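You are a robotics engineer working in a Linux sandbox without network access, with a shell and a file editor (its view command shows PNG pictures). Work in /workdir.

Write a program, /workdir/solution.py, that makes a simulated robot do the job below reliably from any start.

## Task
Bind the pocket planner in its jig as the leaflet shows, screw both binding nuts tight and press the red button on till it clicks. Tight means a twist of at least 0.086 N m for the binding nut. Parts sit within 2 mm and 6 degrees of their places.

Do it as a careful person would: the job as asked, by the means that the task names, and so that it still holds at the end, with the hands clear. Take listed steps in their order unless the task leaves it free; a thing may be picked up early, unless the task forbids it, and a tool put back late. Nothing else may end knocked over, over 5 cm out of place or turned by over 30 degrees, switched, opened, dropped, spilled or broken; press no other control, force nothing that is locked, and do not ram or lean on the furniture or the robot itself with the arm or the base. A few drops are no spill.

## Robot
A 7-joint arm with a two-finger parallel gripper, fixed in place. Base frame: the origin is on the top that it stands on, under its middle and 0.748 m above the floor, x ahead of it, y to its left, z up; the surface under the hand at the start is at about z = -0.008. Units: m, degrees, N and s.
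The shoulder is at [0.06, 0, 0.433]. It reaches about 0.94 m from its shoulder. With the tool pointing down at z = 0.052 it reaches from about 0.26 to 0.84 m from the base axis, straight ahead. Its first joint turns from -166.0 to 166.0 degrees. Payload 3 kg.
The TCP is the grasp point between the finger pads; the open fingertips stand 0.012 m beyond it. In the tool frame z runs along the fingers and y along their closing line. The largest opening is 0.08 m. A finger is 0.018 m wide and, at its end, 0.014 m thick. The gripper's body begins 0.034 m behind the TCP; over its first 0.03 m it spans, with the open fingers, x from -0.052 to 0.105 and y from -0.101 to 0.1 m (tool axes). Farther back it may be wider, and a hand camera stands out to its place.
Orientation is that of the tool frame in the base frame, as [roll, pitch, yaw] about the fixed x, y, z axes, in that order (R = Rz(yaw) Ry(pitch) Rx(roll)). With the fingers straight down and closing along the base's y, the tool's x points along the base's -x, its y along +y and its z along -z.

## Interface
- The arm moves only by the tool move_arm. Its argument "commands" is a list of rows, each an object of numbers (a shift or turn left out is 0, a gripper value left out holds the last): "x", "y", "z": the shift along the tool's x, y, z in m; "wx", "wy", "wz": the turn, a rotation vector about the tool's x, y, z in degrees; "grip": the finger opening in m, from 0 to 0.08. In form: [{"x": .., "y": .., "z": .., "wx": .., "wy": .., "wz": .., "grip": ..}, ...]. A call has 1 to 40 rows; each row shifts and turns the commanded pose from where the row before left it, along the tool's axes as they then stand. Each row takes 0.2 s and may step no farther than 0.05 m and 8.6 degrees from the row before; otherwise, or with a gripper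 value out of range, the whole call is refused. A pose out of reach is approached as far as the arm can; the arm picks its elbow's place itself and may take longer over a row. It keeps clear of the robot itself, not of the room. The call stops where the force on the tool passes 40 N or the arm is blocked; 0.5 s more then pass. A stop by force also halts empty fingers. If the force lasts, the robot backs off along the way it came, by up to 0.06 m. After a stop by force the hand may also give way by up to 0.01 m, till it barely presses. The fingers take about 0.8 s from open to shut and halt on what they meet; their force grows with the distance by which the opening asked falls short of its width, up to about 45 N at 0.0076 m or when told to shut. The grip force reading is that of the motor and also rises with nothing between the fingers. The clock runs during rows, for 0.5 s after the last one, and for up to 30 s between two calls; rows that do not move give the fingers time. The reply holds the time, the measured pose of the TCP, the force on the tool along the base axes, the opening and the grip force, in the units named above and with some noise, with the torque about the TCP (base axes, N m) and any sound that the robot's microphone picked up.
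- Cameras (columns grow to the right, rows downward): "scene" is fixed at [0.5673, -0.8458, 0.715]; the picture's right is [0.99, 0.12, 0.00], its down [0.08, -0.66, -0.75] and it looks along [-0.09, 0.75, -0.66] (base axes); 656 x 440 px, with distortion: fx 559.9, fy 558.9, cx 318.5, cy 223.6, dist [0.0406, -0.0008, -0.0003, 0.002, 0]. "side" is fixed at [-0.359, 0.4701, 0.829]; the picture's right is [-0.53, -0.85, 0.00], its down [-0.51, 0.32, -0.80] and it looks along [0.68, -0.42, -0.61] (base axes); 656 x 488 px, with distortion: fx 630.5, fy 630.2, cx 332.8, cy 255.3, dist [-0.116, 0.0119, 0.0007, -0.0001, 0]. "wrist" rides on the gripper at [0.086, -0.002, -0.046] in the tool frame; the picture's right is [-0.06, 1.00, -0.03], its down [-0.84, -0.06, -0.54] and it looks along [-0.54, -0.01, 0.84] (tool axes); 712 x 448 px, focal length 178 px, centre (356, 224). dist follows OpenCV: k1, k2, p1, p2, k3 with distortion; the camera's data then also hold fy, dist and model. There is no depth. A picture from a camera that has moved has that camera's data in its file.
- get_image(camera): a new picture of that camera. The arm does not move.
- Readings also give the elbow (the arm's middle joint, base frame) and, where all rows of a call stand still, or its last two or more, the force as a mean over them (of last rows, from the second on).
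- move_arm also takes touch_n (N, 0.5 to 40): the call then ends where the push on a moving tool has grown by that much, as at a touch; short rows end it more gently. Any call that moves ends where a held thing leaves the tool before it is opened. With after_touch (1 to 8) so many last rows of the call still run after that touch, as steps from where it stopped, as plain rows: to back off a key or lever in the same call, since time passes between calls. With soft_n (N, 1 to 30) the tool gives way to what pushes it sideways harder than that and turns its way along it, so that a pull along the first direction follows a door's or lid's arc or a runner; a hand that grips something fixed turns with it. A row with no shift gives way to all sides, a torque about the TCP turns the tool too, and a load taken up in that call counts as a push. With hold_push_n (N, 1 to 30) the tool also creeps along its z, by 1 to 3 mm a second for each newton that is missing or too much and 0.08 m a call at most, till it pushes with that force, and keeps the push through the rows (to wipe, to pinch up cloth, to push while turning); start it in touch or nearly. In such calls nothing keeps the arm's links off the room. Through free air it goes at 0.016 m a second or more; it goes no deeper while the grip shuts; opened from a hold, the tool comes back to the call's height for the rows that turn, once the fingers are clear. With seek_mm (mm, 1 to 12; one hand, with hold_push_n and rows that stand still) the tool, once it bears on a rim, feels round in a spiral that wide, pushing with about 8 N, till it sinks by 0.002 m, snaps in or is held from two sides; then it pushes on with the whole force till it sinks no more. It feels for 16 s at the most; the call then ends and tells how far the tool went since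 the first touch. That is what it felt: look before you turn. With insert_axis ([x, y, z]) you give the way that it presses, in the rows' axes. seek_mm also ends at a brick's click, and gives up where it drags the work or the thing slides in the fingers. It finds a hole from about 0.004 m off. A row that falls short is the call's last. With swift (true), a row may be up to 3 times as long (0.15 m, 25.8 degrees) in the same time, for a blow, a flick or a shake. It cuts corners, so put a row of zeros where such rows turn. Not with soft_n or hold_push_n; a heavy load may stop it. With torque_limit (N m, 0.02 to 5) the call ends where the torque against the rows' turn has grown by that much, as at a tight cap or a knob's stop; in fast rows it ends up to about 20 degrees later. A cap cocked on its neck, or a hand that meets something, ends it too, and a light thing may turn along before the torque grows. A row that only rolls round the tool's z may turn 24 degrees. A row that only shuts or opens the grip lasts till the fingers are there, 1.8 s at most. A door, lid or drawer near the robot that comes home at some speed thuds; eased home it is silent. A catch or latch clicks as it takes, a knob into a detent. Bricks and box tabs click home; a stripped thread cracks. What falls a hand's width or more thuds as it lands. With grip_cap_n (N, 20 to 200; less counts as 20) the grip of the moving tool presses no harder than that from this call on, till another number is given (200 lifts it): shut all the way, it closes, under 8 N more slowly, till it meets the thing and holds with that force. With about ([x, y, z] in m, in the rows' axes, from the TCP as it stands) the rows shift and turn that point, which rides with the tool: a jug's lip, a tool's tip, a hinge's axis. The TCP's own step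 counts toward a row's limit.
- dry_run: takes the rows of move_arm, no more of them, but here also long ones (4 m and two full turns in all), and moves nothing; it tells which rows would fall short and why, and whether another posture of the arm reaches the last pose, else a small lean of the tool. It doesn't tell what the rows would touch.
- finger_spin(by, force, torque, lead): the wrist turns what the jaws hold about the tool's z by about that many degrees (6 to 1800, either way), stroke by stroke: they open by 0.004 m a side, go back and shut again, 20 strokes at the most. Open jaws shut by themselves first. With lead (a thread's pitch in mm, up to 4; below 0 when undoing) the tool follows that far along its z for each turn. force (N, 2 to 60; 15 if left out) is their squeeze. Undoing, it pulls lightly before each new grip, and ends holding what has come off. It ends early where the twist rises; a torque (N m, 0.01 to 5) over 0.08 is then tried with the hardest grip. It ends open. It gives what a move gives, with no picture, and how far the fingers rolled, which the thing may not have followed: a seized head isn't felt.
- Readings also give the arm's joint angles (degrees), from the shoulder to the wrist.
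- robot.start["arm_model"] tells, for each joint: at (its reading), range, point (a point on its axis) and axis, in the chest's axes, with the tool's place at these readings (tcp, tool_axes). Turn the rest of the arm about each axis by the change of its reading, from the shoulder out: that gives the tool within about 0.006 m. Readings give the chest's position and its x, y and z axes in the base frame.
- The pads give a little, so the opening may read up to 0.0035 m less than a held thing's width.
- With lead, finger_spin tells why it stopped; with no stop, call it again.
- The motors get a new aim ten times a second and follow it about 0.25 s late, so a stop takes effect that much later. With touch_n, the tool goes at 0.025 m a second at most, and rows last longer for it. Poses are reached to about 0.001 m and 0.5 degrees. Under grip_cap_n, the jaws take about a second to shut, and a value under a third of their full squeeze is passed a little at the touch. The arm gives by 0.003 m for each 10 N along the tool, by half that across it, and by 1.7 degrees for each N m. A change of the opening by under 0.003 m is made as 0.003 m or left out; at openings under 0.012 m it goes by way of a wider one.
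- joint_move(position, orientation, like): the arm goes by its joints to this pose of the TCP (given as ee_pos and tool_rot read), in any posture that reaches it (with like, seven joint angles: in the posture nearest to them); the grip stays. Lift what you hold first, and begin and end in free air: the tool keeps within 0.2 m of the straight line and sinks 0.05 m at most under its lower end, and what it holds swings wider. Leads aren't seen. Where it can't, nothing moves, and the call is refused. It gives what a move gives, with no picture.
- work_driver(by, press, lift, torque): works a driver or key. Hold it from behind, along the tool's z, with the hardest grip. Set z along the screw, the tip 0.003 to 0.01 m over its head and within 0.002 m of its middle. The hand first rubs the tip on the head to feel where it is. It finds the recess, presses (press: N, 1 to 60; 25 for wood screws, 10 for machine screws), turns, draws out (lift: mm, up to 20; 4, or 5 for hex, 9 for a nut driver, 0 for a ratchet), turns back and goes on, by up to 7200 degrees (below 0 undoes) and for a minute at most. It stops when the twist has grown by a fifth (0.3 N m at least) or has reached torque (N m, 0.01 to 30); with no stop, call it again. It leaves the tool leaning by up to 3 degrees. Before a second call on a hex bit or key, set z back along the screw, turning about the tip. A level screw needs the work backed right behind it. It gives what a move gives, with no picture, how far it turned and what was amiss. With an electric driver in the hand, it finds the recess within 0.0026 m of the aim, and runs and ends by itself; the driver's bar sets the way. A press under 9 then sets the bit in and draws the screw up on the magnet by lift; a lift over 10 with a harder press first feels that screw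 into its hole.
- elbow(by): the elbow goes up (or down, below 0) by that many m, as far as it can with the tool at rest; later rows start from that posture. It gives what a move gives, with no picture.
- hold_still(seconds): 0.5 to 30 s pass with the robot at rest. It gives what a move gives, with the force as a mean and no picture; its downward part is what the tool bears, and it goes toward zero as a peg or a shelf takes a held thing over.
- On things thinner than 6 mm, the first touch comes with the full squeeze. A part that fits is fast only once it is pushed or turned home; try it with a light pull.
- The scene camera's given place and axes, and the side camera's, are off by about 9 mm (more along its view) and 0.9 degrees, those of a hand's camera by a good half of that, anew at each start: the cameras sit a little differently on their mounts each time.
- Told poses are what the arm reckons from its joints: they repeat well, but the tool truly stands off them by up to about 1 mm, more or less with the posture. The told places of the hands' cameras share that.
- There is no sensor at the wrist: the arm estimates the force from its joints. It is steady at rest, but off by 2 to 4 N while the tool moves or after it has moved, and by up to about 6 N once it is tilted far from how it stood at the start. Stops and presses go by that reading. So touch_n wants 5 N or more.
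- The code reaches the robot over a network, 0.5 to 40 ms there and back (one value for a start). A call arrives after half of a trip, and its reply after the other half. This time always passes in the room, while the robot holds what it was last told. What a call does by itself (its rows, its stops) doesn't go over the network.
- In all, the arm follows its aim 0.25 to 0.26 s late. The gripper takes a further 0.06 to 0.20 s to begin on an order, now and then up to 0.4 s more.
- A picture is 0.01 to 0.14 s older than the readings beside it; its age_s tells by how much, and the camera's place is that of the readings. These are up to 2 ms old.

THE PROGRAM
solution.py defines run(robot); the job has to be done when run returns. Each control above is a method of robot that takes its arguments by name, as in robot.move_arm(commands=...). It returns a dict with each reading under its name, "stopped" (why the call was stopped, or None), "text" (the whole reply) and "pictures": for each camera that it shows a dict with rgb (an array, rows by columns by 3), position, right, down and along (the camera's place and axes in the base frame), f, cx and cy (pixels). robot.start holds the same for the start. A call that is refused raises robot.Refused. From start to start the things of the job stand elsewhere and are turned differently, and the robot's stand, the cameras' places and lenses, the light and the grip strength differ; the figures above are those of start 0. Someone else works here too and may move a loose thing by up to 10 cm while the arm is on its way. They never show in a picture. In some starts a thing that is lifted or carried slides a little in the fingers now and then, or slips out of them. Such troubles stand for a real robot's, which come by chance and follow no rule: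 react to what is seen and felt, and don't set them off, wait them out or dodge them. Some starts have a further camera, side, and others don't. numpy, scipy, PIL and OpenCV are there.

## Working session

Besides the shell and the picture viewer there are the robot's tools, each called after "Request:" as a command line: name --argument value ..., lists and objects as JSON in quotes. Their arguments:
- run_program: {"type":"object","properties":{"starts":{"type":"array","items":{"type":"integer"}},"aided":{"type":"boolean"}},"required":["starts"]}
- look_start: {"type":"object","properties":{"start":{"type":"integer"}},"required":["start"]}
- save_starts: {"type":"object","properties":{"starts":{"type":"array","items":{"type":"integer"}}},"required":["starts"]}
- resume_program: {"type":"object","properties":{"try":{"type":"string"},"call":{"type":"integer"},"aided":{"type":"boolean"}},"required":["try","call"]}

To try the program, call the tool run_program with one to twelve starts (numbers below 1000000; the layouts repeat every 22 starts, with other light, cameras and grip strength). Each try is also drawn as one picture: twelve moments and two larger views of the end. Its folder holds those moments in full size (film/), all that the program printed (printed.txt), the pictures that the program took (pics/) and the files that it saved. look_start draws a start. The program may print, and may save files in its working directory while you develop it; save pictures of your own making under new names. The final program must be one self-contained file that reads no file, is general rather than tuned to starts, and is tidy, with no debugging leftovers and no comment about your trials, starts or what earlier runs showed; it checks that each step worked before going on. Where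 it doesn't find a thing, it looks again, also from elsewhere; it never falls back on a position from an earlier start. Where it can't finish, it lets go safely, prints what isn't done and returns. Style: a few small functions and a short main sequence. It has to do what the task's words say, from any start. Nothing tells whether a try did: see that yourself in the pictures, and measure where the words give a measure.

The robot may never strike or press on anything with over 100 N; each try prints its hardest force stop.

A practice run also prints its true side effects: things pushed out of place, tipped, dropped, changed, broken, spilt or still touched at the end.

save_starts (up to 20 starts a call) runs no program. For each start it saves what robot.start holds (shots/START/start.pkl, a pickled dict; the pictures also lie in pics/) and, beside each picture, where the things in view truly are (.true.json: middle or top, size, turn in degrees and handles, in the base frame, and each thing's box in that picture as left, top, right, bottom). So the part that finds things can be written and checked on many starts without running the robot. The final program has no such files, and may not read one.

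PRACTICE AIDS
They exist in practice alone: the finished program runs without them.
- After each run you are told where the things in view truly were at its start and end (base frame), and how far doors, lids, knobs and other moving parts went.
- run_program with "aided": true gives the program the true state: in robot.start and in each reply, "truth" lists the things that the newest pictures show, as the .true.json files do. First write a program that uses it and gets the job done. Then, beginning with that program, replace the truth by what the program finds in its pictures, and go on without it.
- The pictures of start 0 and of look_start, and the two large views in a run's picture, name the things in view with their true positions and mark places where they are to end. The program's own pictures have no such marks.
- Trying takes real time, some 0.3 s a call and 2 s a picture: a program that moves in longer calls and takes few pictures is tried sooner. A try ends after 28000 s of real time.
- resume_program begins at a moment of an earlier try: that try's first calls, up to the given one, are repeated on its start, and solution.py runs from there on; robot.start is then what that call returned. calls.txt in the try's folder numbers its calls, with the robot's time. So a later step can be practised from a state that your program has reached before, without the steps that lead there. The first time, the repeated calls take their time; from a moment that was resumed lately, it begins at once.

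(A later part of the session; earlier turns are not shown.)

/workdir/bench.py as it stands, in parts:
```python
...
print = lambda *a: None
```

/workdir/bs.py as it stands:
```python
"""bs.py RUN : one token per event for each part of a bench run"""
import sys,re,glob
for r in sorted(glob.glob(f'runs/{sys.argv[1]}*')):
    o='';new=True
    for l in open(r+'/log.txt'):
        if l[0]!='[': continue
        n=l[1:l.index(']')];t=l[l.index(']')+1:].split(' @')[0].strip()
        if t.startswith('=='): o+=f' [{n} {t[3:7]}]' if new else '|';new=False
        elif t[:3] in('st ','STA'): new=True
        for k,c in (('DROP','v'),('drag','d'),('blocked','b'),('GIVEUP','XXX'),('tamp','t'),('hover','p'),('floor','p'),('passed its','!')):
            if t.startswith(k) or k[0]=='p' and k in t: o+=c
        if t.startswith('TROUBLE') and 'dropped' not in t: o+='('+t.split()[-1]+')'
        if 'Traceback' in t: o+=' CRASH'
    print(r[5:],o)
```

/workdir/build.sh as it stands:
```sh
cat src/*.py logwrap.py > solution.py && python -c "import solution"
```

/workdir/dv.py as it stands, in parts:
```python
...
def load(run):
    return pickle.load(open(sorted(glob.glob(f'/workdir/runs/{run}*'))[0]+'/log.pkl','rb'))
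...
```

Request:
run_program --starts '[122,123,124,125,126,127,128,129,130,134,138,143]' --aided true

```text
start 122: the program ran to its end; ended at 2610 s after 1557 calls; force stops 1, the hardest at 40 N; side effects: none; picture: runs/039_start122/film.png
truly, at the start (base frame, m): binding jig middle [0.478, 0.302, 0.015], turned 15.0 degrees; back cover middle [0.356, 0.199, 0.036], turned 49.0 degrees; page block middle [0.17, 0.285, 0.017], turned 31.0 degrees; pink divider middle [0.736, 0.185, 0.015], turned -179.0 degrees; page block middle [0.258, 0.299, 0.017], turned 19.0 degrees; purple divider middle [0.643, 0.174, 0.015], turned -20.0 degrees; page block middle [0.822, 0.207, 0.017], turned -12.0 degrees; green divider middle [0.721, 0.333, 0.015], turned 22.0 degrees; page block middle [0.19, 0.142, 0.017], turned 15.0 degrees; yellow divider middle [0.808, 0.338, 0.015], turned 30.0 degrees; page block middle [0.276, 0.158, 0.017], turned -167.0 degrees; orange divider middle [0.629, 0.316, 0.015], turned -172.0 degrees; front cover middle [0.341, 0.313, 0.018], turned 21.0 degrees; binding nut middle [0.459, 0.16, 0.011], turned -65.0 degrees; binding nut middle [0.561, 0.169, 0.011], turned 144.0 degrees; cover button middle [0.512, 0.164, 0.01], turned -144.0 degrees
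truly, at the end (base frame, m): binding jig middle [0.477, 0.302, 0.015], turned 15.0 degrees; back cover middle [0.478, 0.303, 0.048], turned 15.0 degrees; page block middle [0.477, 0.303, 0.037], turned 14.0 degrees; pink divider middle [0.478, 0.299, 0.035], turned 14.0 degrees; page block middle [0.478, 0.303, 0.032], turned 15.0 degrees; purple divider middle [0.479, 0.299, 0.04], turned 14.0 degrees; page block middle [0.478, 0.303, 0.043], turned 14.0 degrees; green divider middle [0.479, 0.298, 0.046], turned 14.0 degrees; page block middle [0.477, 0.303, 0.054], turned 15.0 degrees; yellow divider middle [0.479, 0.299, 0.052], turned 14.0 degrees; page block middle [0.477, 0.303, 0.049], turned 14.0 degrees; orange divider middle [0.478, 0.299, 0.057], turned 15.0 degrees; front cover middle [0.477, 0.302, 0.061], turned 15.0 degrees; binding nut middle [0.467, 0.268, 0.067], turned 73.0 degrees; binding nut middle [0.451, 0.327, 0.067], turned -6.0 degrees; cover button middle [0.489, 0.305, 0.066], turned 116.0 degrees

start 123: the program ran to its end; ended at 2175 s after 1409 calls; force stops 0; side effects: none; picture: runs/039_start123/film.png
truly, at the start (base frame, m): binding jig middle [0.523, 0.24, 0.006], turned -4.0 degrees; back cover middle [0.363, 0.123, 0.026], turned -178.0 degrees; page block middle [0.823, 0.101, 0.008], turned -166.0 degrees; pink divider middle [0.744, 0.235, 0.007], turned 165.0 degrees; page block middle [0.261, 0.304, 0.008], turned -4.0 degrees; purple divider middle [0.651, 0.1, 0.007], turned -2.0 degrees; page block middle [0.35, 0.298, 0.008], turned 173.0 degrees; green divider middle [0.652, 0.228, 0.007], turned -172.0 degrees; page block middle [0.172, 0.173, 0.008], turned -10.0 degrees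; yellow divider middle [0.827, 0.233, 0.007], turned -2.0 degrees; page block middle [0.26, 0.171, 0.008], turned 178.0 degrees; orange divider middle [0.734, 0.094, 0.007], turned -169.0 degrees; front cover middle [0.175, 0.307, 0.009], turned -178.0 degrees; binding nut middle [0.445, 0.083, 0.004], turned 105.0 degrees; binding nut middle [0.512, 0.084, 0.004], turned 175.0 degrees; cover button middle [0.555, 0.098, 0.003], turned 119.0 degrees
truly, at the end (base frame, m): binding jig middle [0.47, 0.246, 0.006], turned -4.0 degrees; back cover middle [0.47, 0.245, 0.037], turned -4.0 degrees; page block middle [0.47, 0.245, 0.032], turned -4.0 degrees; pink divider middle [0.469, 0.241, 0.025], turned -4.0 degrees; page block middle [0.47, 0.245, 0.027], turned -4.0 degrees; purple divider middle [0.469, 0.241, 0.03], turned -4.0 degrees; page block middle [0.47, 0.245, 0.022], turned -4.0 degrees; green divider middle [0.469, 0.241, 0.035], turned -4.0 degrees; page block middle [0.47, 0.245, 0.043], turned -4.0 degrees; yellow divider middle [0.469, 0.242, 0.04], turned -4.0 degrees; page block middle [0.47, 0.244, 0.037], turned -4.0 degrees; orange divider middle [0.469, 0.241, 0.045], turned -5.0 degrees; front cover middle [0.47, 0.246, 0.049], turned -5.0 degrees; binding nut middle [0.427, 0.132, -0.004], turned 35.0 degrees; binding nut middle [0.512, 0.084, 0.004], turned 175.0 degrees; cover button middle [0.555, 0.098, 0.003], turned 119.0 degrees

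start 124: the program ran to its end; ended at 4778 s after 3000 calls; force stops 5, the hardest at 40 N; side effects: none; picture: runs/039_start124/film.png
truly, at the start (base frame, m): binding jig middle [0.397, 0.371, 0.009], turned 13.0 degrees; back cover middle [0.257, 0.272, 0.03], turned 59.0 degrees; page block middle [0.052, 0.385, 0.012], turned -180.0 degrees; pink divider middle [0.552, 0.272, 0.011], turned 15.0 degrees; page block middle [0.143, 0.394, 0.012], turned -9.0 degrees; purple divider middle [0.532, 0.419, 0.011], turned 12.0 degrees; page block middle [0.742, 0.301, 0.012], turned -168.0 degrees; green divider middle [0.644, 0.285, 0.011], turned -176.0 degrees; page block middle [0.069, 0.245, 0.012], turned -170.0 degrees; yellow divider middle [0.712, 0.444, 0.011], turned 161.0 degrees; page block middle [0.163, 0.254, 0.012], turned -148.0 degrees; orange divider middle [0.622, 0.427, 0.011], turned -176.0 degrees; front cover middle [0.234, 0.41, 0.013], turned 14.0 degrees; binding nut middle [0.364, 0.222, 0.007], turned -82.0 degrees; binding nut middle [0.455, 0.224, 0.007], turned 18.0 degrees; cover button middle [0.399, 0.218, 0.006], turned -89.0 degrees
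truly, at the end (base frame, m): binding jig middle [0.398, 0.371, 0.009], turned 13.0 degrees; back cover middle [0.398, 0.37, 0.039], turned 13.0 degrees; page block middle [0.398, 0.371, 0.03], turned 13.0 degrees; pink divider middle [0.399, 0.367, 0.026], turned 13.0 degrees; page block middle [0.398, 0.37, 0.024], turned 13.0 degrees; purple divider middle [0.399, 0.367, 0.028], turned 13.0 degrees; page block middle [0.398, 0.37, 0.035], turned 13.0 degrees; green divider middle [0.399, 0.367, 0.033], turned 13.0 degrees; page block middle [0.072, 0.24, 0.012], turned -169.0 degrees; yellow divider middle [0.399, 0.367, 0.038], turned 13.0 degrees; page block middle [0.258, 0.328, 0.004], turned -102.0 degrees; orange divider middle [0.399, 0.367, 0.039], turned 13.0 degrees; front cover middle [0.398, 0.37, 0.043], turned 13.0 degrees; binding nut middle [0.387, 0.34, 0.055], turned -31.0 degrees; binding nut middle [0.375, 0.394, 0.055], turned -75.0 degrees; cover button middle [0.403, 0.288, -0.002], turned -94.0 degrees

start 125: the program ran to its end; ended at 2430 s after 1350 calls; force stops 0; side effects: none; picture: runs/039_start125/film.png
truly, at the start (base frame, m): binding jig middle [0.535, -0.038, 0.017], turned -42.0 degrees; back cover middle [0.349, -0.036, 0.038], turned 126.0 degrees; page block middle [0.34, 0.224, 0.018], turned 121.0 degrees; pink divider middle [0.628, -0.329, 0.017], turned 151.0 degrees; page block middle [0.408, 0.155, 0.018], turned 150.0 degrees; purple divider middle [0.552, -0.272, 0.017], turned 120.0 degrees; page block middle [0.699, -0.378, 0.018], turned 136.0 degrees; green divider middle [0.794, -0.269, 0.017], turned -7.0 degrees; page block middle [0.236, 0.123, 0.018], turned 126.0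 degrees; yellow divider middle [0.712, -0.208, 0.017], turned -23.0 degrees; page block middle [0.475, 0.079, 0.018], turned 147.0 degrees; orange divider middle [0.648, -0.154, 0.017], turned -36.0 degrees; front cover middle [0.296, 0.049, 0.02], turned 134.0 degrees; binding nut middle [0.372, -0.132, 0.013], turned -25.0 degrees; binding nut middle [0.418, -0.204, 0.013], turned 103.0 degrees; cover button middle [0.395, -0.161, 0.012], turned -90.0 degrees
truly, at the end (base frame, m): binding jig middle [0.534, -0.038, 0.017], turned -42.0 degrees; back cover middle [0.534, -0.038, 0.051], turned -42.0 degrees; page block middle [0.534, -0.037, 0.045], turned -42.0 degrees; pink divider middle [0.532, -0.041, 0.037], turned -42.0 degrees; page block middle [0.534, -0.037, 0.04], turned -42.0 degrees; purple divider middle [0.531, -0.04, 0.043], turned -42.0 degrees; page block middle [0.534, -0.037, 0.051], turned -42.0 degrees; green divider middle [0.531, -0.04, 0.048], turned -42.0 degrees; page block middle [0.535, -0.037, 0.057], turned -42.0 degrees; yellow divider middle [0.532, -0.041, 0.054], turned -42.0 degrees; page block middle [0.535, -0.038, 0.034], turned -42.0 degrees; orange divider middle [0.532, -0.041, 0.06], turned -42.0 degrees; front cover middle [0.534, -0.038, 0.064], turned -41.0 degrees; binding nut middle [0.499, -0.048, 0.07], turned 75.0 degrees; binding nut middle [0.541, -0.001, 0.07], turned -140.0 degrees; cover button middle [0.544, -0.046, 0.069], turned -58.0 degrees

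start 126: the program ran to its end; ended at 446 s after 311 calls; force stops 0; side effects: none; picture: runs/039_start126/film.png
truly, at the start (base frame, m): binding jig middle [0.35, 0.378, 0.007], turned 8.0 degrees; back cover middle [0.212, 0.276, 0.029], turned 10.0 degrees; page block middle [0.029, 0.403, 0.009], turned -20.0 degrees; pink divider middle [0.699, 0.398, 0.008], turned 163.0 degrees; page block middle [0.696, 0.257, 0.009], turned -17.0 degrees; purple divider middle [0.603, 0.255, 0.008], turned -18.0 degrees; page block middle [0.213, 0.408, 0.009], turned -8.0 degrees; green divider middle [0.608, 0.401, 0.008], turned -13.0 degrees; page block middle [0.031, 0.26, 0.009], turned -10.0 degrees; yellow divider middle [0.504, 0.263, 0.008], turned 10.0 degrees; page block middle [0.125, 0.267, 0.009], turned 10.0 degrees; orange divider middle [0.514, 0.407, 0.008], turned -9.0 degrees; front cover middle [0.12, 0.406, 0.011], turned -9.0 degrees; binding nut middle [0.308, 0.193, -0.004], turned -166.0 degrees; binding nut middle [0.38, 0.244, 0.004], turned -37.0 degrees; cover button middle [0.419, 0.233, 0.003], turned 162.0 degrees
truly, at the end (base frame, m): binding jig middle [0.35, 0.378, 0.007], turned 8.0 degrees; back cover middle [0.224, 0.291, 0.029], turned 129.0 degrees; page block middle [0.029, 0.403, 0.009], turned -20.0 degrees; pink divider middle [0.699, 0.398, 0.008], turned 163.0 degrees; page block middle [0.696, 0.257, 0.009], turned -17.0 degrees; purple divider middle [0.603, 0.255, 0.008], turned -18.0 degrees; page block middle [0.213, 0.408, 0.009], turned -8.0 degrees; green divider middle [0.608, 0.401, 0.008], turned -13.0 degrees; page block middle [0.031, 0.26, 0.009], turned -10.0 degrees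; yellow divider middle [0.504, 0.263, 0.008], turned 10.0 degrees; page block middle [0.125, 0.267, 0.009], turned 10.0 degrees; orange divider middle [0.514, 0.407, 0.008], turned -9.0 degrees; front cover middle [0.12, 0.406, 0.011], turned -9.0 degrees; binding nut middle [0.308, 0.193, -0.004], turned -166.0 degrees; binding nut middle [0.38, 0.244, 0.004], turned -37.0 degrees; cover button middle [0.419, 0.233, 0.003], turned 162.0 degrees

start 127: the program ran to its end; ended at 2375 s after 1429 calls; force stops 0; side effects: none; picture: runs/039_start127/film.png
truly, at the start (base frame, m): binding jig middle [0.538, -0.05, 0.01], turned -59.0 degrees; back cover middle [0.314, -0.061, 0.027], turned 156.0 degrees; page block middle [0.323, 0.211, 0.012], turned 130.0 degrees; pink divider middle [0.535, -0.26, 0.011], turned 121.0 degrees; page block middle [0.397, 0.153, 0.012], turned 151.0 degrees; purple divider middle [0.777, -0.27, 0.011], turned -40.0 degrees; page block middle [0.456, 0.083, 0.012], turned -53.0 degrees; green divider middle [0.634, -0.15, 0.011], turned 138.0 degrees; page block middle [0.678, -0.377, 0.012], turned -46.0 degrees; yellow divider middle [0.709, -0.209, 0.011], turned 149.0 degrees; page block middle [0.288, 0.041, 0.012], turned -56.0 degrees; orange divider middle [0.603, -0.324, 0.011], turned -73.0 degrees; front cover middle [0.226, 0.107, 0.014], turned 123.0 degrees; binding nut middle [0.412, -0.074, 0.007], turned -14.0 degrees; binding nut middle [0.465, -0.179, 0.007], turned 86.0 degrees; cover button middle [0.418, -0.199, -0.002], turned -37.0 degrees
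truly, at the end (base frame, m): binding jig middle [0.536, -0.061, 0.01], turned -55.0 degrees; back cover middle [0.536, -0.061, 0.042], turned -55.0 degrees; page block middle [0.537, -0.061, 0.037], turned -55.0 degrees; pink divider middle [0.533, -0.063, 0.029], turned -55.0 degrees; page block middle [0.536, -0.061, 0.032], turned -55.0 degrees; purple divider middle [0.533, -0.063, 0.034], turned -55.0 degrees; page block middle [0.536, -0.061, 0.026], turned -55.0 degrees; green divider middle [0.534, -0.063, 0.04], turned -55.0 degrees; page block middle [0.537, -0.061, 0.043], turned -55.0 degrees; yellow divider middle [0.533, -0.063, 0.045], turned -55.0 degrees; page block middle [0.536, -0.061, 0.048], turned -55.0 degrees; orange divider middle [0.533, -0.063, 0.051], turned -55.0 degrees; front cover middle [0.537, -0.061, 0.055], turned -55.0 degrees; binding nut middle [0.501, -0.063, 0.06], turned -61.0 degrees; binding nut middle [0.55, -0.029, 0.06], turned -98.0 degrees; cover button middle [0.484, -0.134, 0.001], turned 125.0 degrees

start 128: the program ran to its end; ended at 2491 s after 1688 calls; force stops 0; side effects: none; picture: runs/039_start128/film.png
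truly, at the start (base frame, m): binding jig middle [0.479, 0.238, 0.017], turned -9.0 degrees; back cover middle [0.334, 0.081, 0.03], turned 10.0 degrees; page block middle [0.192, 0.318, 0.017], turned -1.0 degrees; pink divider middle [0.729, 0.213, 0.016], turned -169.0 degrees; page block middle [0.276, 0.309, 0.017], turned -1.0 degrees; purple divider middle [0.682, 0.053, 0.016], turned 32.0 degrees; page block middle [0.363, 0.307, 0.017], turned 178.0 degrees; green divider middle [0.77, 0.081, 0.016], turned 21.0 degrees; page block middle [0.176, 0.189, 0.017], turned -9.0 degrees; yellow divider middle [0.649, 0.18, 0.016], turned 0.0 degrees; page block middle [0.845, 0.104, 0.017], turned 21.0 degrees; orange divider middle [0.809, 0.226, 0.016], turned 18.0 degrees; front cover middle [0.263, 0.178, 0.018], turned -9.0 degrees; binding nut middle [0.444, 0.06, 0.013], turned -154.0 degrees; binding nut middle [0.492, 0.077, 0.013], turned -28.0 degrees; cover button middle [0.56, 0.05, 0.012], turned 117.0 degrees
truly, at the end (base frame, m): binding jig middle [0.48, 0.239, 0.017], turned -9.0 degrees; back cover middle [0.479, 0.239, 0.051], turned -9.0 degrees; page block middle [0.48, 0.24, 0.045], turned -9.0 degrees; pink divider middle [0.479, 0.236, 0.037], turned -9.0 degrees; page block middle [0.48, 0.24, 0.039], turned -9.0 degrees; purple divider middle [0.479, 0.235, 0.042], turned -9.0 degrees; page block middle [0.479, 0.239, 0.034], turned -9.0 degrees; green divider middle [0.479, 0.236, 0.048], turned -9.0 degrees; page block middle [0.48, 0.24, 0.056], turned -9.0 degrees; yellow divider middle [0.479, 0.236, 0.054], turned -9.0 degrees; page block middle [0.48, 0.24, 0.051], turned -9.0 degrees; orange divider middle [0.391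, 0.252, 0.007], turned -7.0 degrees; front cover middle [0.252, 0.18, 0.018], turned -8.0 degrees; binding nut middle [0.444, 0.06, 0.013], turned -154.0 degrees; binding nut middle [0.492, 0.077, 0.013], turned -28.0 degrees; cover button middle [0.56, 0.05, 0.012], turned 117.0 degrees

start 129: the program ran to its end; ended at 468 s after 306 calls; force stops 0; side effects: none; picture: runs/039_start129/film.png
truly, at the start (base frame, m): binding jig middle [0.388, 0.378, 0.014], turned -7.0 degrees; back cover middle [0.238, 0.275, 0.034], turned 178.0 degrees; page block middle [0.725, 0.261, 0.015], turned 32.0 degrees; pink divider middle [0.545, 0.251, 0.014], turned 10.0 degrees; page block middle [0.154, 0.407, 0.015], turned 5.0 degrees; purple divider middle [0.639, 0.397, 0.014], turned 148.0 degrees; page block middle [0.245, 0.409, 0.015], turned -168.0 degrees; green divider middle [0.548, 0.399, 0.014], turned 169.0 degrees; page block middle [0.071, 0.262, 0.015], turned -8.0 degrees; yellow divider middle [0.63, 0.256, 0.014], turned 15.0 degrees; page block middle [0.16, 0.266, 0.015], turned 174.0 degrees; orange divider middle [0.721, 0.395, 0.014], turned 156.0 degrees; front cover middle [0.066, 0.4, 0.017], turned -7.0 degrees; binding nut middle [0.367, 0.237, 0.011], turned -16.0 degrees; binding nut middle [0.455, 0.2, 0.006], turned -3.0 degrees; cover button middle [0.401, 0.248, 0.01], turned -2.0 degrees
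truly, at the end (base frame, m): binding jig middle [0.386, 0.379, 0.014], turned -7.0 degrees; back cover middle [0.386, 0.379, 0.046], turned -7.0 degrees; page block middle [0.731, 0.261, 0.015], turned 32.0 degrees; pink divider middle [0.47, 0.312, 0.008], turned 1.0 degrees; page block middle [0.154, 0.407, 0.015], turned 5.0 degrees; purple divider middle [0.645, 0.397, 0.014], turned 149.0 degrees; page block middle [0.386, 0.379, 0.03], turned -7.0 degrees; green divider middle [0.554, 0.399, 0.014], turned 169.0 degrees; page block middle [0.071, 0.262, 0.015], turned -8.0 degrees; yellow divider middle [0.636, 0.256, 0.014], turned 15.0 degrees; page block middle [0.16, 0.266, 0.015], turned 174.0 degrees; orange divider middle [0.727, 0.395, 0.014], turned 156.0 degrees; front cover middle [0.066, 0.4, 0.017], turned -7.0 degrees; binding nut middle [0.367, 0.237, 0.011], turned -16.0 degrees; binding nut middle [0.455, 0.2, 0.006], turned -3.0 degrees; cover button middle [0.401, 0.248, 0.01], turned -2.0 degrees

start 130: the program ran to its end; ended at 2342 s after 450 calls; force stops 0; side effects: none; picture: runs/039_start130/film.png
truly, at the start (base frame, m): binding jig middle [0.323, 0.322, 0.016], turned -88.0 degrees; back cover middle [0.14, 0.463, 0.029], turned -47.0 degrees; page block middle [0.306, 0.695, 0.017], turned 114.0 degrees; pink divider middle [0.406, -0.002, 0.016], turned 119.0 degrees; page block middle [0.317, 0.612, 0.017], turned 120.0 degrees; purple divider middle [0.249, 0.037, 0.016], turned -69.0 degrees; page block middle [0.33, 0.523, 0.017], turned 106.0 degrees; green divider middle [0.219, 0.114, 0.016], turned -73.0 degrees; page block middle [0.272, -0.046, 0.017], turned -56.0 degrees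; yellow divider middle [0.355, 0.158, 0.016], turned 87.0 degrees; page block middle [0.189, 0.592, 0.017], turned -63.0 degrees; orange divider middle [0.38, 0.073, 0.016], turned -64.0 degrees; front cover middle [0.175, 0.683, 0.018], turned -77.0 degrees; binding nut middle [0.16, 0.346, 0.014], turned 46.0 degrees; binding nut middle [0.164, 0.23, 0.014], turned -134.0 degrees; cover button middle [0.172, 0.268, 0.013], turned 12.0 degrees
truly, at the end (base frame, m): binding jig middle [0.323, 0.322, 0.016], turned -88.0 degrees; back cover middle [0.218, 0.438, 0.024], turned 111.0 degrees; page block middle [0.306, 0.695, 0.017], turned 114.0 degrees; pink divider middle [0.406, -0.002, 0.016], turned 119.0 degrees; page block middle [0.317, 0.612, 0.017], turned 120.0 degrees; purple divider middle [0.249, 0.037, 0.016], turned -69.0 degrees; page block middle [0.33, 0.523, 0.017], turned 106.0 degrees; green divider middle [0.219, 0.114, 0.016], turned -73.0 degrees; page block middle [0.272, -0.046, 0.017], turned -56.0 degrees; yellow divider middle [0.355, 0.158, 0.016], turned 87.0 degrees; page block middle [0.189, 0.592, 0.017], turned -63.0 degrees; orange divider middle [0.38, 0.073, 0.016], turned -64.0 degrees; front cover middle [0.175, 0.683, 0.018], turned -77.0 degrees; binding nut middle [0.16, 0.346, 0.014], turned 46.0 degrees; binding nut middle [0.164, 0.23, 0.014], turned -134.0 degrees; cover button middle [0.172, 0.268, 0.013], turned 12.0 degrees

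start 134: the program ran to its end; ended at 1939 s after 1235 calls; force stops 0; side effects: none; picture: runs/039_start134/film.png
truly, at the start (base frame, m): binding jig middle [0.47, 0.03, 0.012], turned -139.0 degrees; back cover middle [0.467, 0.334, 0.027], turned -121.0 degrees; page block middle [0.721, 0.276, 0.012], turned -141.0 degrees; pink divider middle [0.336, -0.148, 0.01], turned -106.0 degrees; page block middle [0.193, -0.192, 0.012], turned 81.0 degrees; purple divider middle [0.237, -0.035, 0.01], turned -105.0 degrees; page block middle [0.59, 0.179, 0.012], turned -146.0 degrees; green divider middle [0.219, -0.109, 0.01], turned 80.0 degrees; page block middle [0.651, 0.227, 0.012], turned 30.0 degrees; yellow divider middle [0.362, -0.076, 0.01], turned -109.0 degrees; page block middle [0.578, 0.327, 0.012], turned 25.0 degrees; orange divider middle [0.316, -0.227, 0.01], turned -115.0 degrees; front cover middle [0.64, 0.379, 0.013], turned 22.0 degrees; binding nut middle [0.383, 0.166, 0.008], turned 2.0 degrees; binding nut middle [0.301, 0.139, 0.008], turned 143.0 degrees; cover button middle [0.345, 0.168, 0.007], turned 74.0 degrees
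truly, at the end (base frame, m): binding jig middle [0.47, 0.03, 0.012], turned -139.0 degrees; back cover middle [0.47, 0.03, 0.047], turned -139.0 degrees; page block middle [0.47, 0.031, 0.047], turned -139.0 degrees; pink divider middle [0.467, 0.033, 0.033], turned -138.0 degrees; page block middle [0.47, 0.03, 0.053], turned -139.0 degrees; purple divider middle [0.467, 0.033, 0.039], turned -138.0 degrees; page block middle [0.47, 0.03, 0.03], turned -138.0 degrees; green divider middle [0.467, 0.033, 0.044], turned -139.0 degrees; page block middle [0.47, 0.03, 0.036], turned -138.0 degrees; yellow divider middle [0.467, 0.033, 0.05], turned -139.0 degrees; page block middle [0.47, 0.03, 0.041], turned -138.0 degrees; orange divider middle [0.467, 0.034, 0.056], turned -139.0 degrees; front cover middle [0.47, 0.031, 0.06], turned -139.0 degrees; binding nut middle [0.452, 0.078, 0.069], turned 46.0 degrees; binding nut middle [0.506, 0.019, 0.066], turned 110.0 degrees; cover button middle [0.345, 0.167, 0.007], turned 74.0 degrees

start 138: the program ran to its end; ended at 3732 s after 2000 calls; force stops 1, the hardest at 40 N; side effects: none; picture: runs/039_start138/film.png
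truly, at the start (base frame, m): binding jig middle [0.263, 0.355, 0.009], turned -89.0 degrees; back cover middle [0.171, 0.498, 0.03], turned -156.0 degrees; page block middle [0.286, 0.695, 0.012], turned 115.0 degrees; pink divider middle [0.345, 0.114, 0.011], turned -79.0 degrees; page block middle [0.213, 0.018, 0.012], turned -100.0 degrees; purple divider middle [0.192, 0.191, 0.011], turned -91.0 degrees; page block middle [0.307, 0.52, 0.012], turned -82.0 degrees; green divider middle [0.203, 0.108, 0.011], turned 82.0 degrees; page block middle [0.142, 0.678, 0.012], turned -96.0 degrees; yellow divider middle [0.355, 0.024, 0.011], turned -88.0 degrees; page block middle [0.149, 0.591, 0.012], turned -73.0 degrees; orange divider middle [0.332, 0.209, 0.011], turned -90.0 degrees; front cover middle [0.291, 0.611, 0.013], turned -79.0 degrees; binding nut middle [0.107, 0.378, 0.007], turned -114.0 degrees; binding nut middle [0.127, 0.293, 0.007], turned 173.0 degrees; cover button middle [0.107, 0.341, 0.006], turned -158.0 degrees
truly, at the end (base frame, m): binding jig middle [0.263, 0.355, 0.009], turned -88.0 degrees; back cover middle [0.263, 0.355, 0.041], turned -89.0 degrees; page block middle [0.263, 0.355, 0.036], turned -89.0 degrees; pink divider middle [0.259, 0.355, 0.028], turned -89.0 degrees; page block middle [0.264, 0.355, 0.047], turned -89.0 degrees; purple divider middle [0.259, 0.355, 0.033], turned -89.0 degrees; page block middle [0.263, 0.355, 0.025], turned -89.0 degrees; green divider middle [0.259, 0.355, 0.039], turned -89.0 degrees; page block middle [0.263, 0.355, 0.041], turned -89.0 degrees; yellow divider middle [0.259, 0.355, 0.044], turned -89.0 degrees; page block middle [0.263, 0.355, 0.031], turned -89.0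 degrees; orange divider middle [0.26, 0.355, 0.049], turned -89.0 degrees; front cover middle [0.264, 0.355, 0.053], turned -88.0 degrees; binding nut middle [0.234, 0.372, 0.058], turned 110.0 degrees; binding nut middle [0.292, 0.374, 0.058], turned 54.0 degrees; cover button middle [0.264, 0.343, 0.058], turned -167.0 degrees

start 143: the program ran to its end; ended at 1353 s after 892 calls; force stops 1, the hardest at 40 N; side effects: none; picture: runs/039_start143/film.png
truly, at the start (base frame, m): binding jig middle [0.432, -0.097, 0.011], turned -157.0 degrees; back cover middle [0.505, 0.1, 0.03], turned 37.0 degrees; page block middle [0.713, 0.132, 0.011], turned -154.0 degrees; pink divider middle [0.259, -0.264, 0.01], turned -160.0 degrees; page block middle [0.658, 0.073, 0.011], turned -152.0 degrees; purple divider middle [0.321, -0.211, 0.01], turned -155.0 degrees; page block middle [0.598, 0.012, 0.011], turned -139.0 degrees; green divider middle [0.173, -0.16, 0.01], turned 46.0 degrees; page block middle [0.112, -0.218, 0.011], turned 29.0 degrees; yellow divider middle [0.243, -0.108, 0.01], turned 41.0 degrees; page block middle [0.561, 0.165, 0.011], turned -140.0 degrees; orange divider middle [0.19, -0.316, 0.01], turned 26.0 degrees; front cover middle [0.62, 0.216, 0.012], turned 33.0 degrees; binding nut middle [0.351, 0.078, 0.008], turned 2.0 degrees; binding nut middle [0.321, 0.048, 0.008], turned 88.0 degrees; cover button middle [0.301, 0.01, 0.007], turned -25.0 degrees
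truly, at the end (base frame, m): binding jig middle [0.432, -0.097, 0.011], turned -157.0 degrees; back cover middle [0.432, -0.098, 0.044], turned -157.0 degrees; page block middle [0.432, -0.098, 0.044], turned -157.0 degrees; pink divider middle [0.43, -0.094, 0.03], turned -157.0 degrees; page block middle [0.432, -0.098, 0.033], turned -157.0 degrees; purple divider middle [0.43, -0.094, 0.036], turned -157.0 degrees; page block middle [0.432, -0.098, 0.027], turned -157.0 degrees; green divider middle [0.43, -0.094, 0.041], turned -157.0 degrees; page block middle [0.099, -0.227, 0.011], turned 28.0 degrees; yellow divider middle [0.353, -0.154, -0.005], turned 22.0 degrees; page block middle [0.432, -0.098, 0.038], turned -157.0 degrees; orange divider middle [0.175, -0.326, 0.01], turned 25.0 degrees; front cover middle [0.628, 0.222, 0.012], turned 33.0 degrees; binding nut middle [0.351, 0.078, 0.008], turned 2.0 degrees; binding nut middle [0.321, 0.048, 0.008], turned 88.0 degrees; cover button middle [0.301, 0.01, 0.007], turned -25.0 degrees
```

```bash
cd /workdir && sh build.sh && python3 bs.py 039; cat ev2.sh; for s in 123 124 126 127 128 129 130 134 143; do echo $s; grep "GIVEUP\|Error\|END" runs/039_start$s/log.txt; done
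```

```text
039_start122  [36 back]pv|p [101 page]p [130 pink]pv|p [186 page]pv|p [241 purp]pv|dd(short)|dddddppd [517 page]pv|p [577 gree]pv|dpp [681 page]p [708 yell]ddpv|p [795 page]ddd!dpdp [998 oran]pv|p [1057 fron]pv|pp [1140 bind]pv|pp [1261 bind]pv|p [1359 butt]pv|ppppp
039_start123  [58 back]ppv|p(fingers)|pp [229 page]pv|p [291 pink]pv|pp [371 page]p [399 purp]pv|p [460 page]p [489 gree]pv|pt [554 page]p(fingers)|ppt [644 yell]pv|p [708 page]ppv|p(fingers)|p [829 oran]p(fingers)|p(fingers)|p [908 fron]pv|p(fingers)t [978 bind]pv|p(on)|p(on)|p(on)|p(on)|p(on)XXX
039_start124  [35 back]pv|pp [128 page]pv|dddddptdd [347 pink]pv|p [419 page]p(fingers)|p(fingers)|p(fingers)|p(fingers)|p|p(block) [651 purp]pv|p|p|ddddpbddd(short)|ddddd!dpbd(taken)|ddddpptd [1300 page]ddd!dpbd!dd(taken)|dddddpv|ddd!ddd(in)|ddpp(fingers)d [1904 gree]pv|p [1959 page]p(fingers)|dddddddd(taken)|dppd [2271 yell]pv|p [2331 page]pvt [2366 oran]pv|p [2423 fron]pv|pbpp|p|pt [2608 bind]pv|p [2705 bind]ppppv|p [2853 butt]pv|(fingers)|p!|p(button)|p(fingers) CRASH
039_start125  [36 back]pv|p [92 page]p [122 pink]pv|p [177 page]pv|p [230 purp]pv|p [285 page]pv|dpd [379 gree]pv|dddpd [508 page]p [537 yell]pv|dddppd [714 page]pv|p [771 oran]pv|pbpbddddppd [995 fron]pv|p [1050 bind]pv|pp [1151 bind]pppv|p [1277 butt]pv|p
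039_start126  [36 back]p(cover)|p(cover)|pbdp(cover)|pbdp(cover)|p(cover)|dp(cover)XXX
039_start127  [36 back]pv|p(cover)|p [122 page]p(fingers)|p [182 pink]pv|p [236 page]p [271 purp]pv|ppt [388 page]p [450 gree]p(fingers)|p [508 page]p [535 yell]pv|p [586 page]p [613 oran]pv|p [671 fron]pv|p [743 bind]pv|p [839 bind]pv|pp(fingers)|p [985 butt]pv|(seen)|(seen)|(seen)|(seen)|(seen)XXX
039_start128  [36 back]pv|p [94 page]pv|pt [157 pink]pv|ddddppd [340 page]pv|p [405 purp]pv|dddddpp [629 page]p [660 gree]pv|pp [754 page]ppv|pp [861 yell]pv|p [916 page]pv|pbpbdpp [1064 oran]ppv|dddddddd(taken)|d(in)|ddddd(in)|ddddd(in)|ddddd(in)XXX
039_start129  [36 back]pv|p [94 page]p(fingers)|p [155 pink]pv|dd(short)|(in)|(in)|(in)|(in)XXX
039_start130  [33 back]pv|(seen)|(seen)|(seen)|(seen)|(seen)XXX
039_start134  [34 back]pv|p [101 page]pv|ddddp [252 pink]pv|p [313 page]pv|p [378 purp]dpv|p [443 page]p [472 gree]pv|p [537 page]p [566 yell]pv|p [622 page]p [652 oran]pv|p [709 fron]pv|p [776 bind]pv|p [867 bind]pv|p(fingers)|p|(seen)|(seen)|(seen)XXX
039_start138  [34 back]pv|pp [119 page]p [146 pink]pv|pp [227 page]pv|dddddddp(taken)|pd [509 purp]pv|dddddppd [731 page]p [773 gree]pbdpbdppv|ppt [994 page]p [1030 yell]pv|pp [1110 page]p [1167 oran]pv|dp(divider)|d!dpptd [1393 fron]pv|pp [1480 bind]pv|p [1583 bind]pv|p [1681 butt]ppv|ppppppp
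039_start143  [36 back]pv|pp [127 page]p [155 pink]pv|dppd [281 page]pv|p [344 purp]pv|p [408 page]pv|dd(short)|dp [536 gree]ppv|pp [649 page]pv|p [706 yell]pv|d!dd(in)|(in)|(in)|(in)|(in)XXX
#!/bin/sh
# ev2.sh RUN [from to]: only the steps in which something special happened
awk -v a=${2:-0} -v b=${3:-99999} '{n=substr($1,2)+0} /^\[/ && n>=a && n<=b' runs/$1/log.txt | sed 's/ @.*//' | grep -E '==|plan|drag|stroke|TROUBLE|blocked|DROP|GIVEUP|tamp|passed|limit' | grep -v 'TROUBLE dropped' | sed -E 's/ +/ /g; s/(side|offset|lean|roll)=//g; s/, /,/g; s/Grasp//; s/[-0-9.]+e-[0-9]+/0/g; s/(r 0\.[0-9][0-9])[0-9]*/\1/; s/r 0\./r/; s/\.[0-9]*//g; s/-0\b/0/g; s/\[ /[/g; s/ \]/]/g; s/ tilt / t/; s/ z / z/' | awk '/==/{if(s&&sp)print s;s=$0;sp=0;next}{x=$0;sub(/^\[[0-9]+\]/,"",x);s=s";"substr(x,1,70)} /drag|TROUBLE|blocked|DROP|GIVEUP|tamp|passed|ROUGH|limit/{sp=1} END{if(sp)print s}'
123
[1405] GIVEUP the binding nut is not in its place @49.9m cpu 1.9m
[1407] END @49.9m cpu 1.9m
124
[3001] END @77.7m cpu 5.9m
126
[310] GIVEUP the back cover is not in its place @7.1m cpu 0.8m
[312] END @7.2m cpu 0.8m
127
[1428] GIVEUP the button is not in its place @53.8m cpu 3.7m
[1430] END @53.9m cpu 3.7m
128
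[1687] GIVEUP the orange divider is not in its place @40.7m cpu 2.7m
[1689] END @40.7m cpu 2.7m
129
[305] GIVEUP the pink divider is not in its place @7.7m cpu 0.9m
[307] END @7.8m cpu 0.9m
130
[449] GIVEUP the back cover is not in its place @49.6m cpu 29.8m
[451] END @49.6m cpu 29.8m
134
[1234] GIVEUP the binding nut is not in its place @38.5m cpu 2.4m
[1236] END @38.5m cpu 2.4m
143
[891] GIVEUP the yellow divider is not in its place @21.0m cpu 1.9m
[893] END @21.0m cpu 1.9m
```

```bash
cd /workdir && cat lg.sh; ./lg.sh 039_start126 30 110; echo; ./lg.sh 039_start129 94 125; echo; ./lg.sh 039_start124 419 470; grep -h TROUBLE runs/039_start*/log.txt | sed 's/^[^ ]* //; s/ @.*//' | sort | uniq -c | sort -rn
```

```text
#!/bin/sh
# lg.sh RUN from to [width]
awk -v a=$2 -v b=$3 '{n=substr($1,2)+0} /^\[/ && n>=a && n<=b' runs/$1/log.txt | sed 's/ @.*//' | grep -vE 'settle|as much as|  jig |lined|check|\] st |STATE' | sed -E 's/ +/ /g; s/(side|offset|lean|roll|skew)=//g' | cut -c1-${4:-140}
[36] leaflet 218 (np.float64(2.0183656954363585), np.float64(31.661580223251455), array([-0.01, -0.12, 0.03]))
[36] read 0.16 0.46 [0 1 2 3 4]
[36] stock 13 [('cover', 96, 81, 0.21), ('cover', 92, 60, 0.23), ('page', 100, 100, 0.21), ('page', 99, 100, 0.21), ('page', 98, 100, 0.21),
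[36] tray [ 3. -0.49 -0.98] 1.024 0.7178 0.5381
[36] tray [-0.32 0.93 -0.26] 1.012 0.8877 0.4734
[36] tray [-175.78 -209.89 -77.61] 1.043 0.8394 0.7086
[36] == back cover
[39] recognise 0 [(185, 0, 0)]
[39] tray 0 [-0.14 -3.33 -0.03] 0.5306 0.4527
[39] tray 2 [-0.38 1.56 0.04] 0.9004 0.9004
[41] plan Grasp(spot=(0, 0, 0), width=56, -90, 0, 0) 2 r 0.3157 tilt [-0.64 -0.68] z 18.28 
[47] hover [-0.74 -1.52 -0.78 -0.08 -0.39 0.09] 0.982 0.7384
[51] TROUBLE the fingers missed the back cover
[58] change inf
[58] == back cover
[63] recognise 0 [(175, 0, 0)]
[63] tray 0 [-0.02 -5.11 -0.01] 0.6145 0.5208
[63] tray 2 [-0.51 1.58 0.05] 0.9121 0.9121
[65] plan Grasp(spot=(0, 42, 0), width=56, -90, 0, 0) 2 r 0.3158 tilt [-0.45 -0.78] z 18.14 ROUGH
[71] hover [-0.73 -1.35 -0.71 0.03 -0.29 0.1 ] 0.9911 0.7849
[75] TROUBLE the fingers missed the back cover
[82] change inf
[82] == back cover
[87] recognise 0 [(165, 40, 0)]
[93] measure [ 0.38 -0.06 -2.15 -0.21 -0.22 -0.2 ] 0.8672 0.7097
[93] tray 0 [ 0.38 10.63 0.11] 0.6274 0.4533
[93] tray 2 [-0.12 1.5 0.08] 0.8915 0.8928
[95] plan Grasp(spot=(-19, -30, 18), width=5, -180, 0, 0) 2 r 0.316 tilt [-0.3 -0.65] z 16.33 ROUGH
[101] hover [-1.47 -1.78 0.7 0.51 0.44 0.15] 0.9828 0.703
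[103] blocked 8.087
[109] recognise 0 [(170, 0, 0)]
[109] tray 0 [-0.04 0.49 0.01] 0.562 0.556
[109] tray 2 [-0.14 1.87 0.05] 0.9004 0.527

[94] change inf
[94] == page block
[99] recognise 0 [(195, 0, 0)]
[99] tray 0 [-0.43 -1.13 -0.07] 0.7832 0.7786
[99] tray 2 [-0.87 -0.99 -0.11] 0.7006 0.6478
[101] plan Grasp(spot=(0, 0, 0), width=56, -90, 0, 0) 2 r 0.4489 tilt [-0.08 0.15] z 17.24 
[107] hover [ 0.09 -0.08 -0.78 -0.5 -0.05 0.08] 1 0.8909
[111] STOP move_arm stopped in row 4: the held thing left the tool; the commanded pose is now the measured one [0.4, 1.8, -0.4]
[111] TROUBLE it slipped out of the fingers
[118] change 0.024006734
[118] == page block
[123] recognise 0 [(195, 0, 0)]
[123] tray 0 [-0.21 -0.98 -0.06] 0.7995 0.8018
[123] tray 2 [1.21 0.16 0.14] 0.7583 0.7108
[125] plan Grasp(spot=(0, 0, 0), width=56, -90, 0, 0) 2 r 0.4501 tilt [0.15 0.29] z 17.36 

[419] change 0.6031153
[419] == page block
[424] recognise 0 [(195, 0, 0)]
[424] tray 0 [ 0.22 0.53 -0.76] 0.8349 0.841
[426] plan Grasp(spot=(0, 0, 0), width=56, -90, 0, 0) 2 r 0.3787 tilt [-0.63 0.58] z 19.02 
[432] hover [ 0.06 0.47 -0.63 -0.85 -0.65 -0.01] 1 0.8621
[436] STOP move_arm stopped in row 5: the held thing left the tool; the commanded pose is now the measured one [-1.1, 0.3, 0.4]
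[436] TROUBLE it slipped out of the fingers
[443] change 0.02886952
[443] == page block
[448] recognise 0 [(195, 5, 0)]
[448] tray 0 [ 0.41 0.85 -0.85] 0.8381 0.8169
[450] plan Grasp(spot=(0, 0, 0), width=56, -90, 0, 0) 2 r 0.3786 tilt [-0.48 0.43] z 19.2 
[456] hover [ 0.48 0.47 -0.7 -0.67 -0.53 -0.03] 1 0.8966
[460] STOP move_arm stopped in row 8: the held thing left the tool; the commanded pose is now the measured one [0.9, 1.2, 1.6]
[460] TROUBLE it slipped out of the fingers
[467] change 0.014362662
[467] == page block
     99 TROUBLE dropped
     17 TROUBLE it slipped out of the fingers
      7 TROUBLE the fingers missed the back cover
      5 TROUBLE the yellow divider is hemmed in
      5 TROUBLE the button is not to be seen
      5 TROUBLE the binding nut does not go on
      5 TROUBLE the back cover is not to be seen
      4 TROUBLE the pink divider is hemmed in
      4 TROUBLE the orange divider is hemmed in
      4 TROUBLE the arm fell short
      3 TROUBLE the page block can't be taken
      3 TROUBLE the binding nut is not to be seen
      2 TROUBLE there is no room for the fingers
      1 TROUBLE the purple divider can't be taken
      1 TROUBLE the page block is hemmed in
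      1 TROUBLE the orange divider can't be taken
      1 TROUBLE the fingers missed the page block
      1 TROUBLE the fingers missed the orange divider
      1 TROUBLE the fingers missed the button
```

```bash
cd /workdir && export PYTHONPATH=$PYTHONPATH:. && sed -n 60,100p dv.py; cat > tmp/u2.py <<'E'
from dv import *
L=load('039_start126')
for i in range(45,54):
    n,k,o=L[i];print(i,n,{a:b for a,b in k.items() if a!='commands'},len(k.get('commands',[])),o.get('ee_pos'),o.get('opening'),o.get('gripper_force'),o.get('ft_force'))
for i in range(72,77):
    n,k,o=L[i];print(i,n,{a:b for a,b in k.items() if a!='commands'},len(k.get('commands',[])),o.get('ee_pos'),o.get('opening'),o.get('gripper_force'),o.get('ft_force'))
E
python3 tmp/u2.py; grep "cal " runs/039_start126/log.txt | cut -c1-60
```

```text
    st=eval([l for l in open(f'runs/{run}/log.txt') if '] st ' in l][0].split('] st ')[1])
    c=Calibration();c.mount=np.array(st[3]);c.mm=st[4]
    class A: calibration=c
    w=Workplace(A);w.jig,w.leaflet=np.array(st[0]),np.array(st[1])
    i=logidx(run,'stock')[0];V=[lview(L,k,c) for k in [k for k in range(i) if L[k][0]=='get_image'][-9:]]
    w.see_jig(V[1]);w.take_stock(V[-3:]);return w,V
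def quiet(): globals()['say']=lambda *a:0
def dsurvey(d):
    w=dwork(d);V=[mkview(l,w.arm.calibration) for l in d['cal']+d['over']];leaf(w,V[6:9])
    w.jig=facing(max((fit(V[:2],JIG,g,rise=0) for g in search(V[0],JIG,w.jig,.02,3)),key=quality).pose,w.leaflet)
    assert w.take_stock(V[6:]);return w,V
def calof(run):
    import re
    l=[l for l in open(f'/workdir/runs/{run}/log.txt') if '] cal ' in l][-1];g=[np.array(x.split(),float) for x in re.findall(r'\[([^\]]*)\]',l)[1:4]]
    c=Calibration();c.mm=float(l.split()[2])/1e3;c.mount=shift(*g[1]/1e3)@turn(*g[2]);return c
def calls(L,a,b):
    for i in range(a,b):
        n,k,o=L[i]
        if 'ee_pos' in o and n!='dry_run': print(i,n[:5],len(k.get('commands',[])),*[str(o.get(x)).replace(' ','') for x in ('ee_pos','tool_rot','ft_force','wrist_torque','opening')],np.round(o['joint angles']).astype(int),(o.get('stopped') or '')[:60])
45 move_arm {'grip_cap_n': 20} 1 [0.2079, 0.303, 0.0728] 0.064 0.0 [0.8, 1.0, -0.3]
46 get_image {'camera': 'wrist'} 0 None None None None
47 move_arm {'touch_n': 9} 11 [0.2122, 0.2757, 0.0395] 0.064 0.0 [0.9, 0.6, 1.8]
48 move_arm {'touch_n': 5} 11 [0.2118, 0.2758, 0.027] 0.064 0.0 [1.2, 2.1, 2.5]
49 move_arm {'grip_cap_n': 20} 1 [0.2118, 0.2758, 0.0274] 0.0 32.6 [2.0, 3.0, 1.4]
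50 move_arm {'grip_cap_n': 20} 1 [0.2118, 0.2758, 0.0274] 0.0618 0.1 [2.0, 3.0, 1.5]
51 hold_still {'seconds': 1.5} 0 [0.2118, 0.2758, 0.0274] 0.0618 0.0 [2.0, 2.9, 1.4]
52 hold_still {'seconds': 1.5} 0 [0.2118, 0.2758, 0.0274] 0.0618 0.2 [2.0, 3.0, 1.4]
53 move_arm {'grip_cap_n': 20} 1 [0.2118, 0.2758, 0.0274] 0.0618 0.0 [1.9, 3.0, 1.4]
72 move_arm {'touch_n': 5} 11 [0.204, 0.3161, 0.0274] 0.0638 0.0 [1.5, 0.2, 0.7]
73 move_arm {'grip_cap_n': 20} 1 [0.204, 0.3163, 0.0271] 0.0007 0.1 [0.1, 2.6, -0.9]
74 move_arm {'grip_cap_n': 20} 1 [0.2039, 0.3164, 0.027] 0.0618 0.1 [0.1, 2.6, -0.9]
75 hold_still {'seconds': 1.5} 0 [0.2039, 0.3164, 0.027] 0.0618 0.0 [0.1, 2.7, -0.9]
76 hold_still {'seconds': 1.5} 0 [0.2039, 0.3164, 0.027] 0.0618 0.2 [0.1, 2.6, -0.9]
[26] cal 0.9933 [350.03 377.48  26.4 ] [-1.03 -1.05 -2.17] [
```

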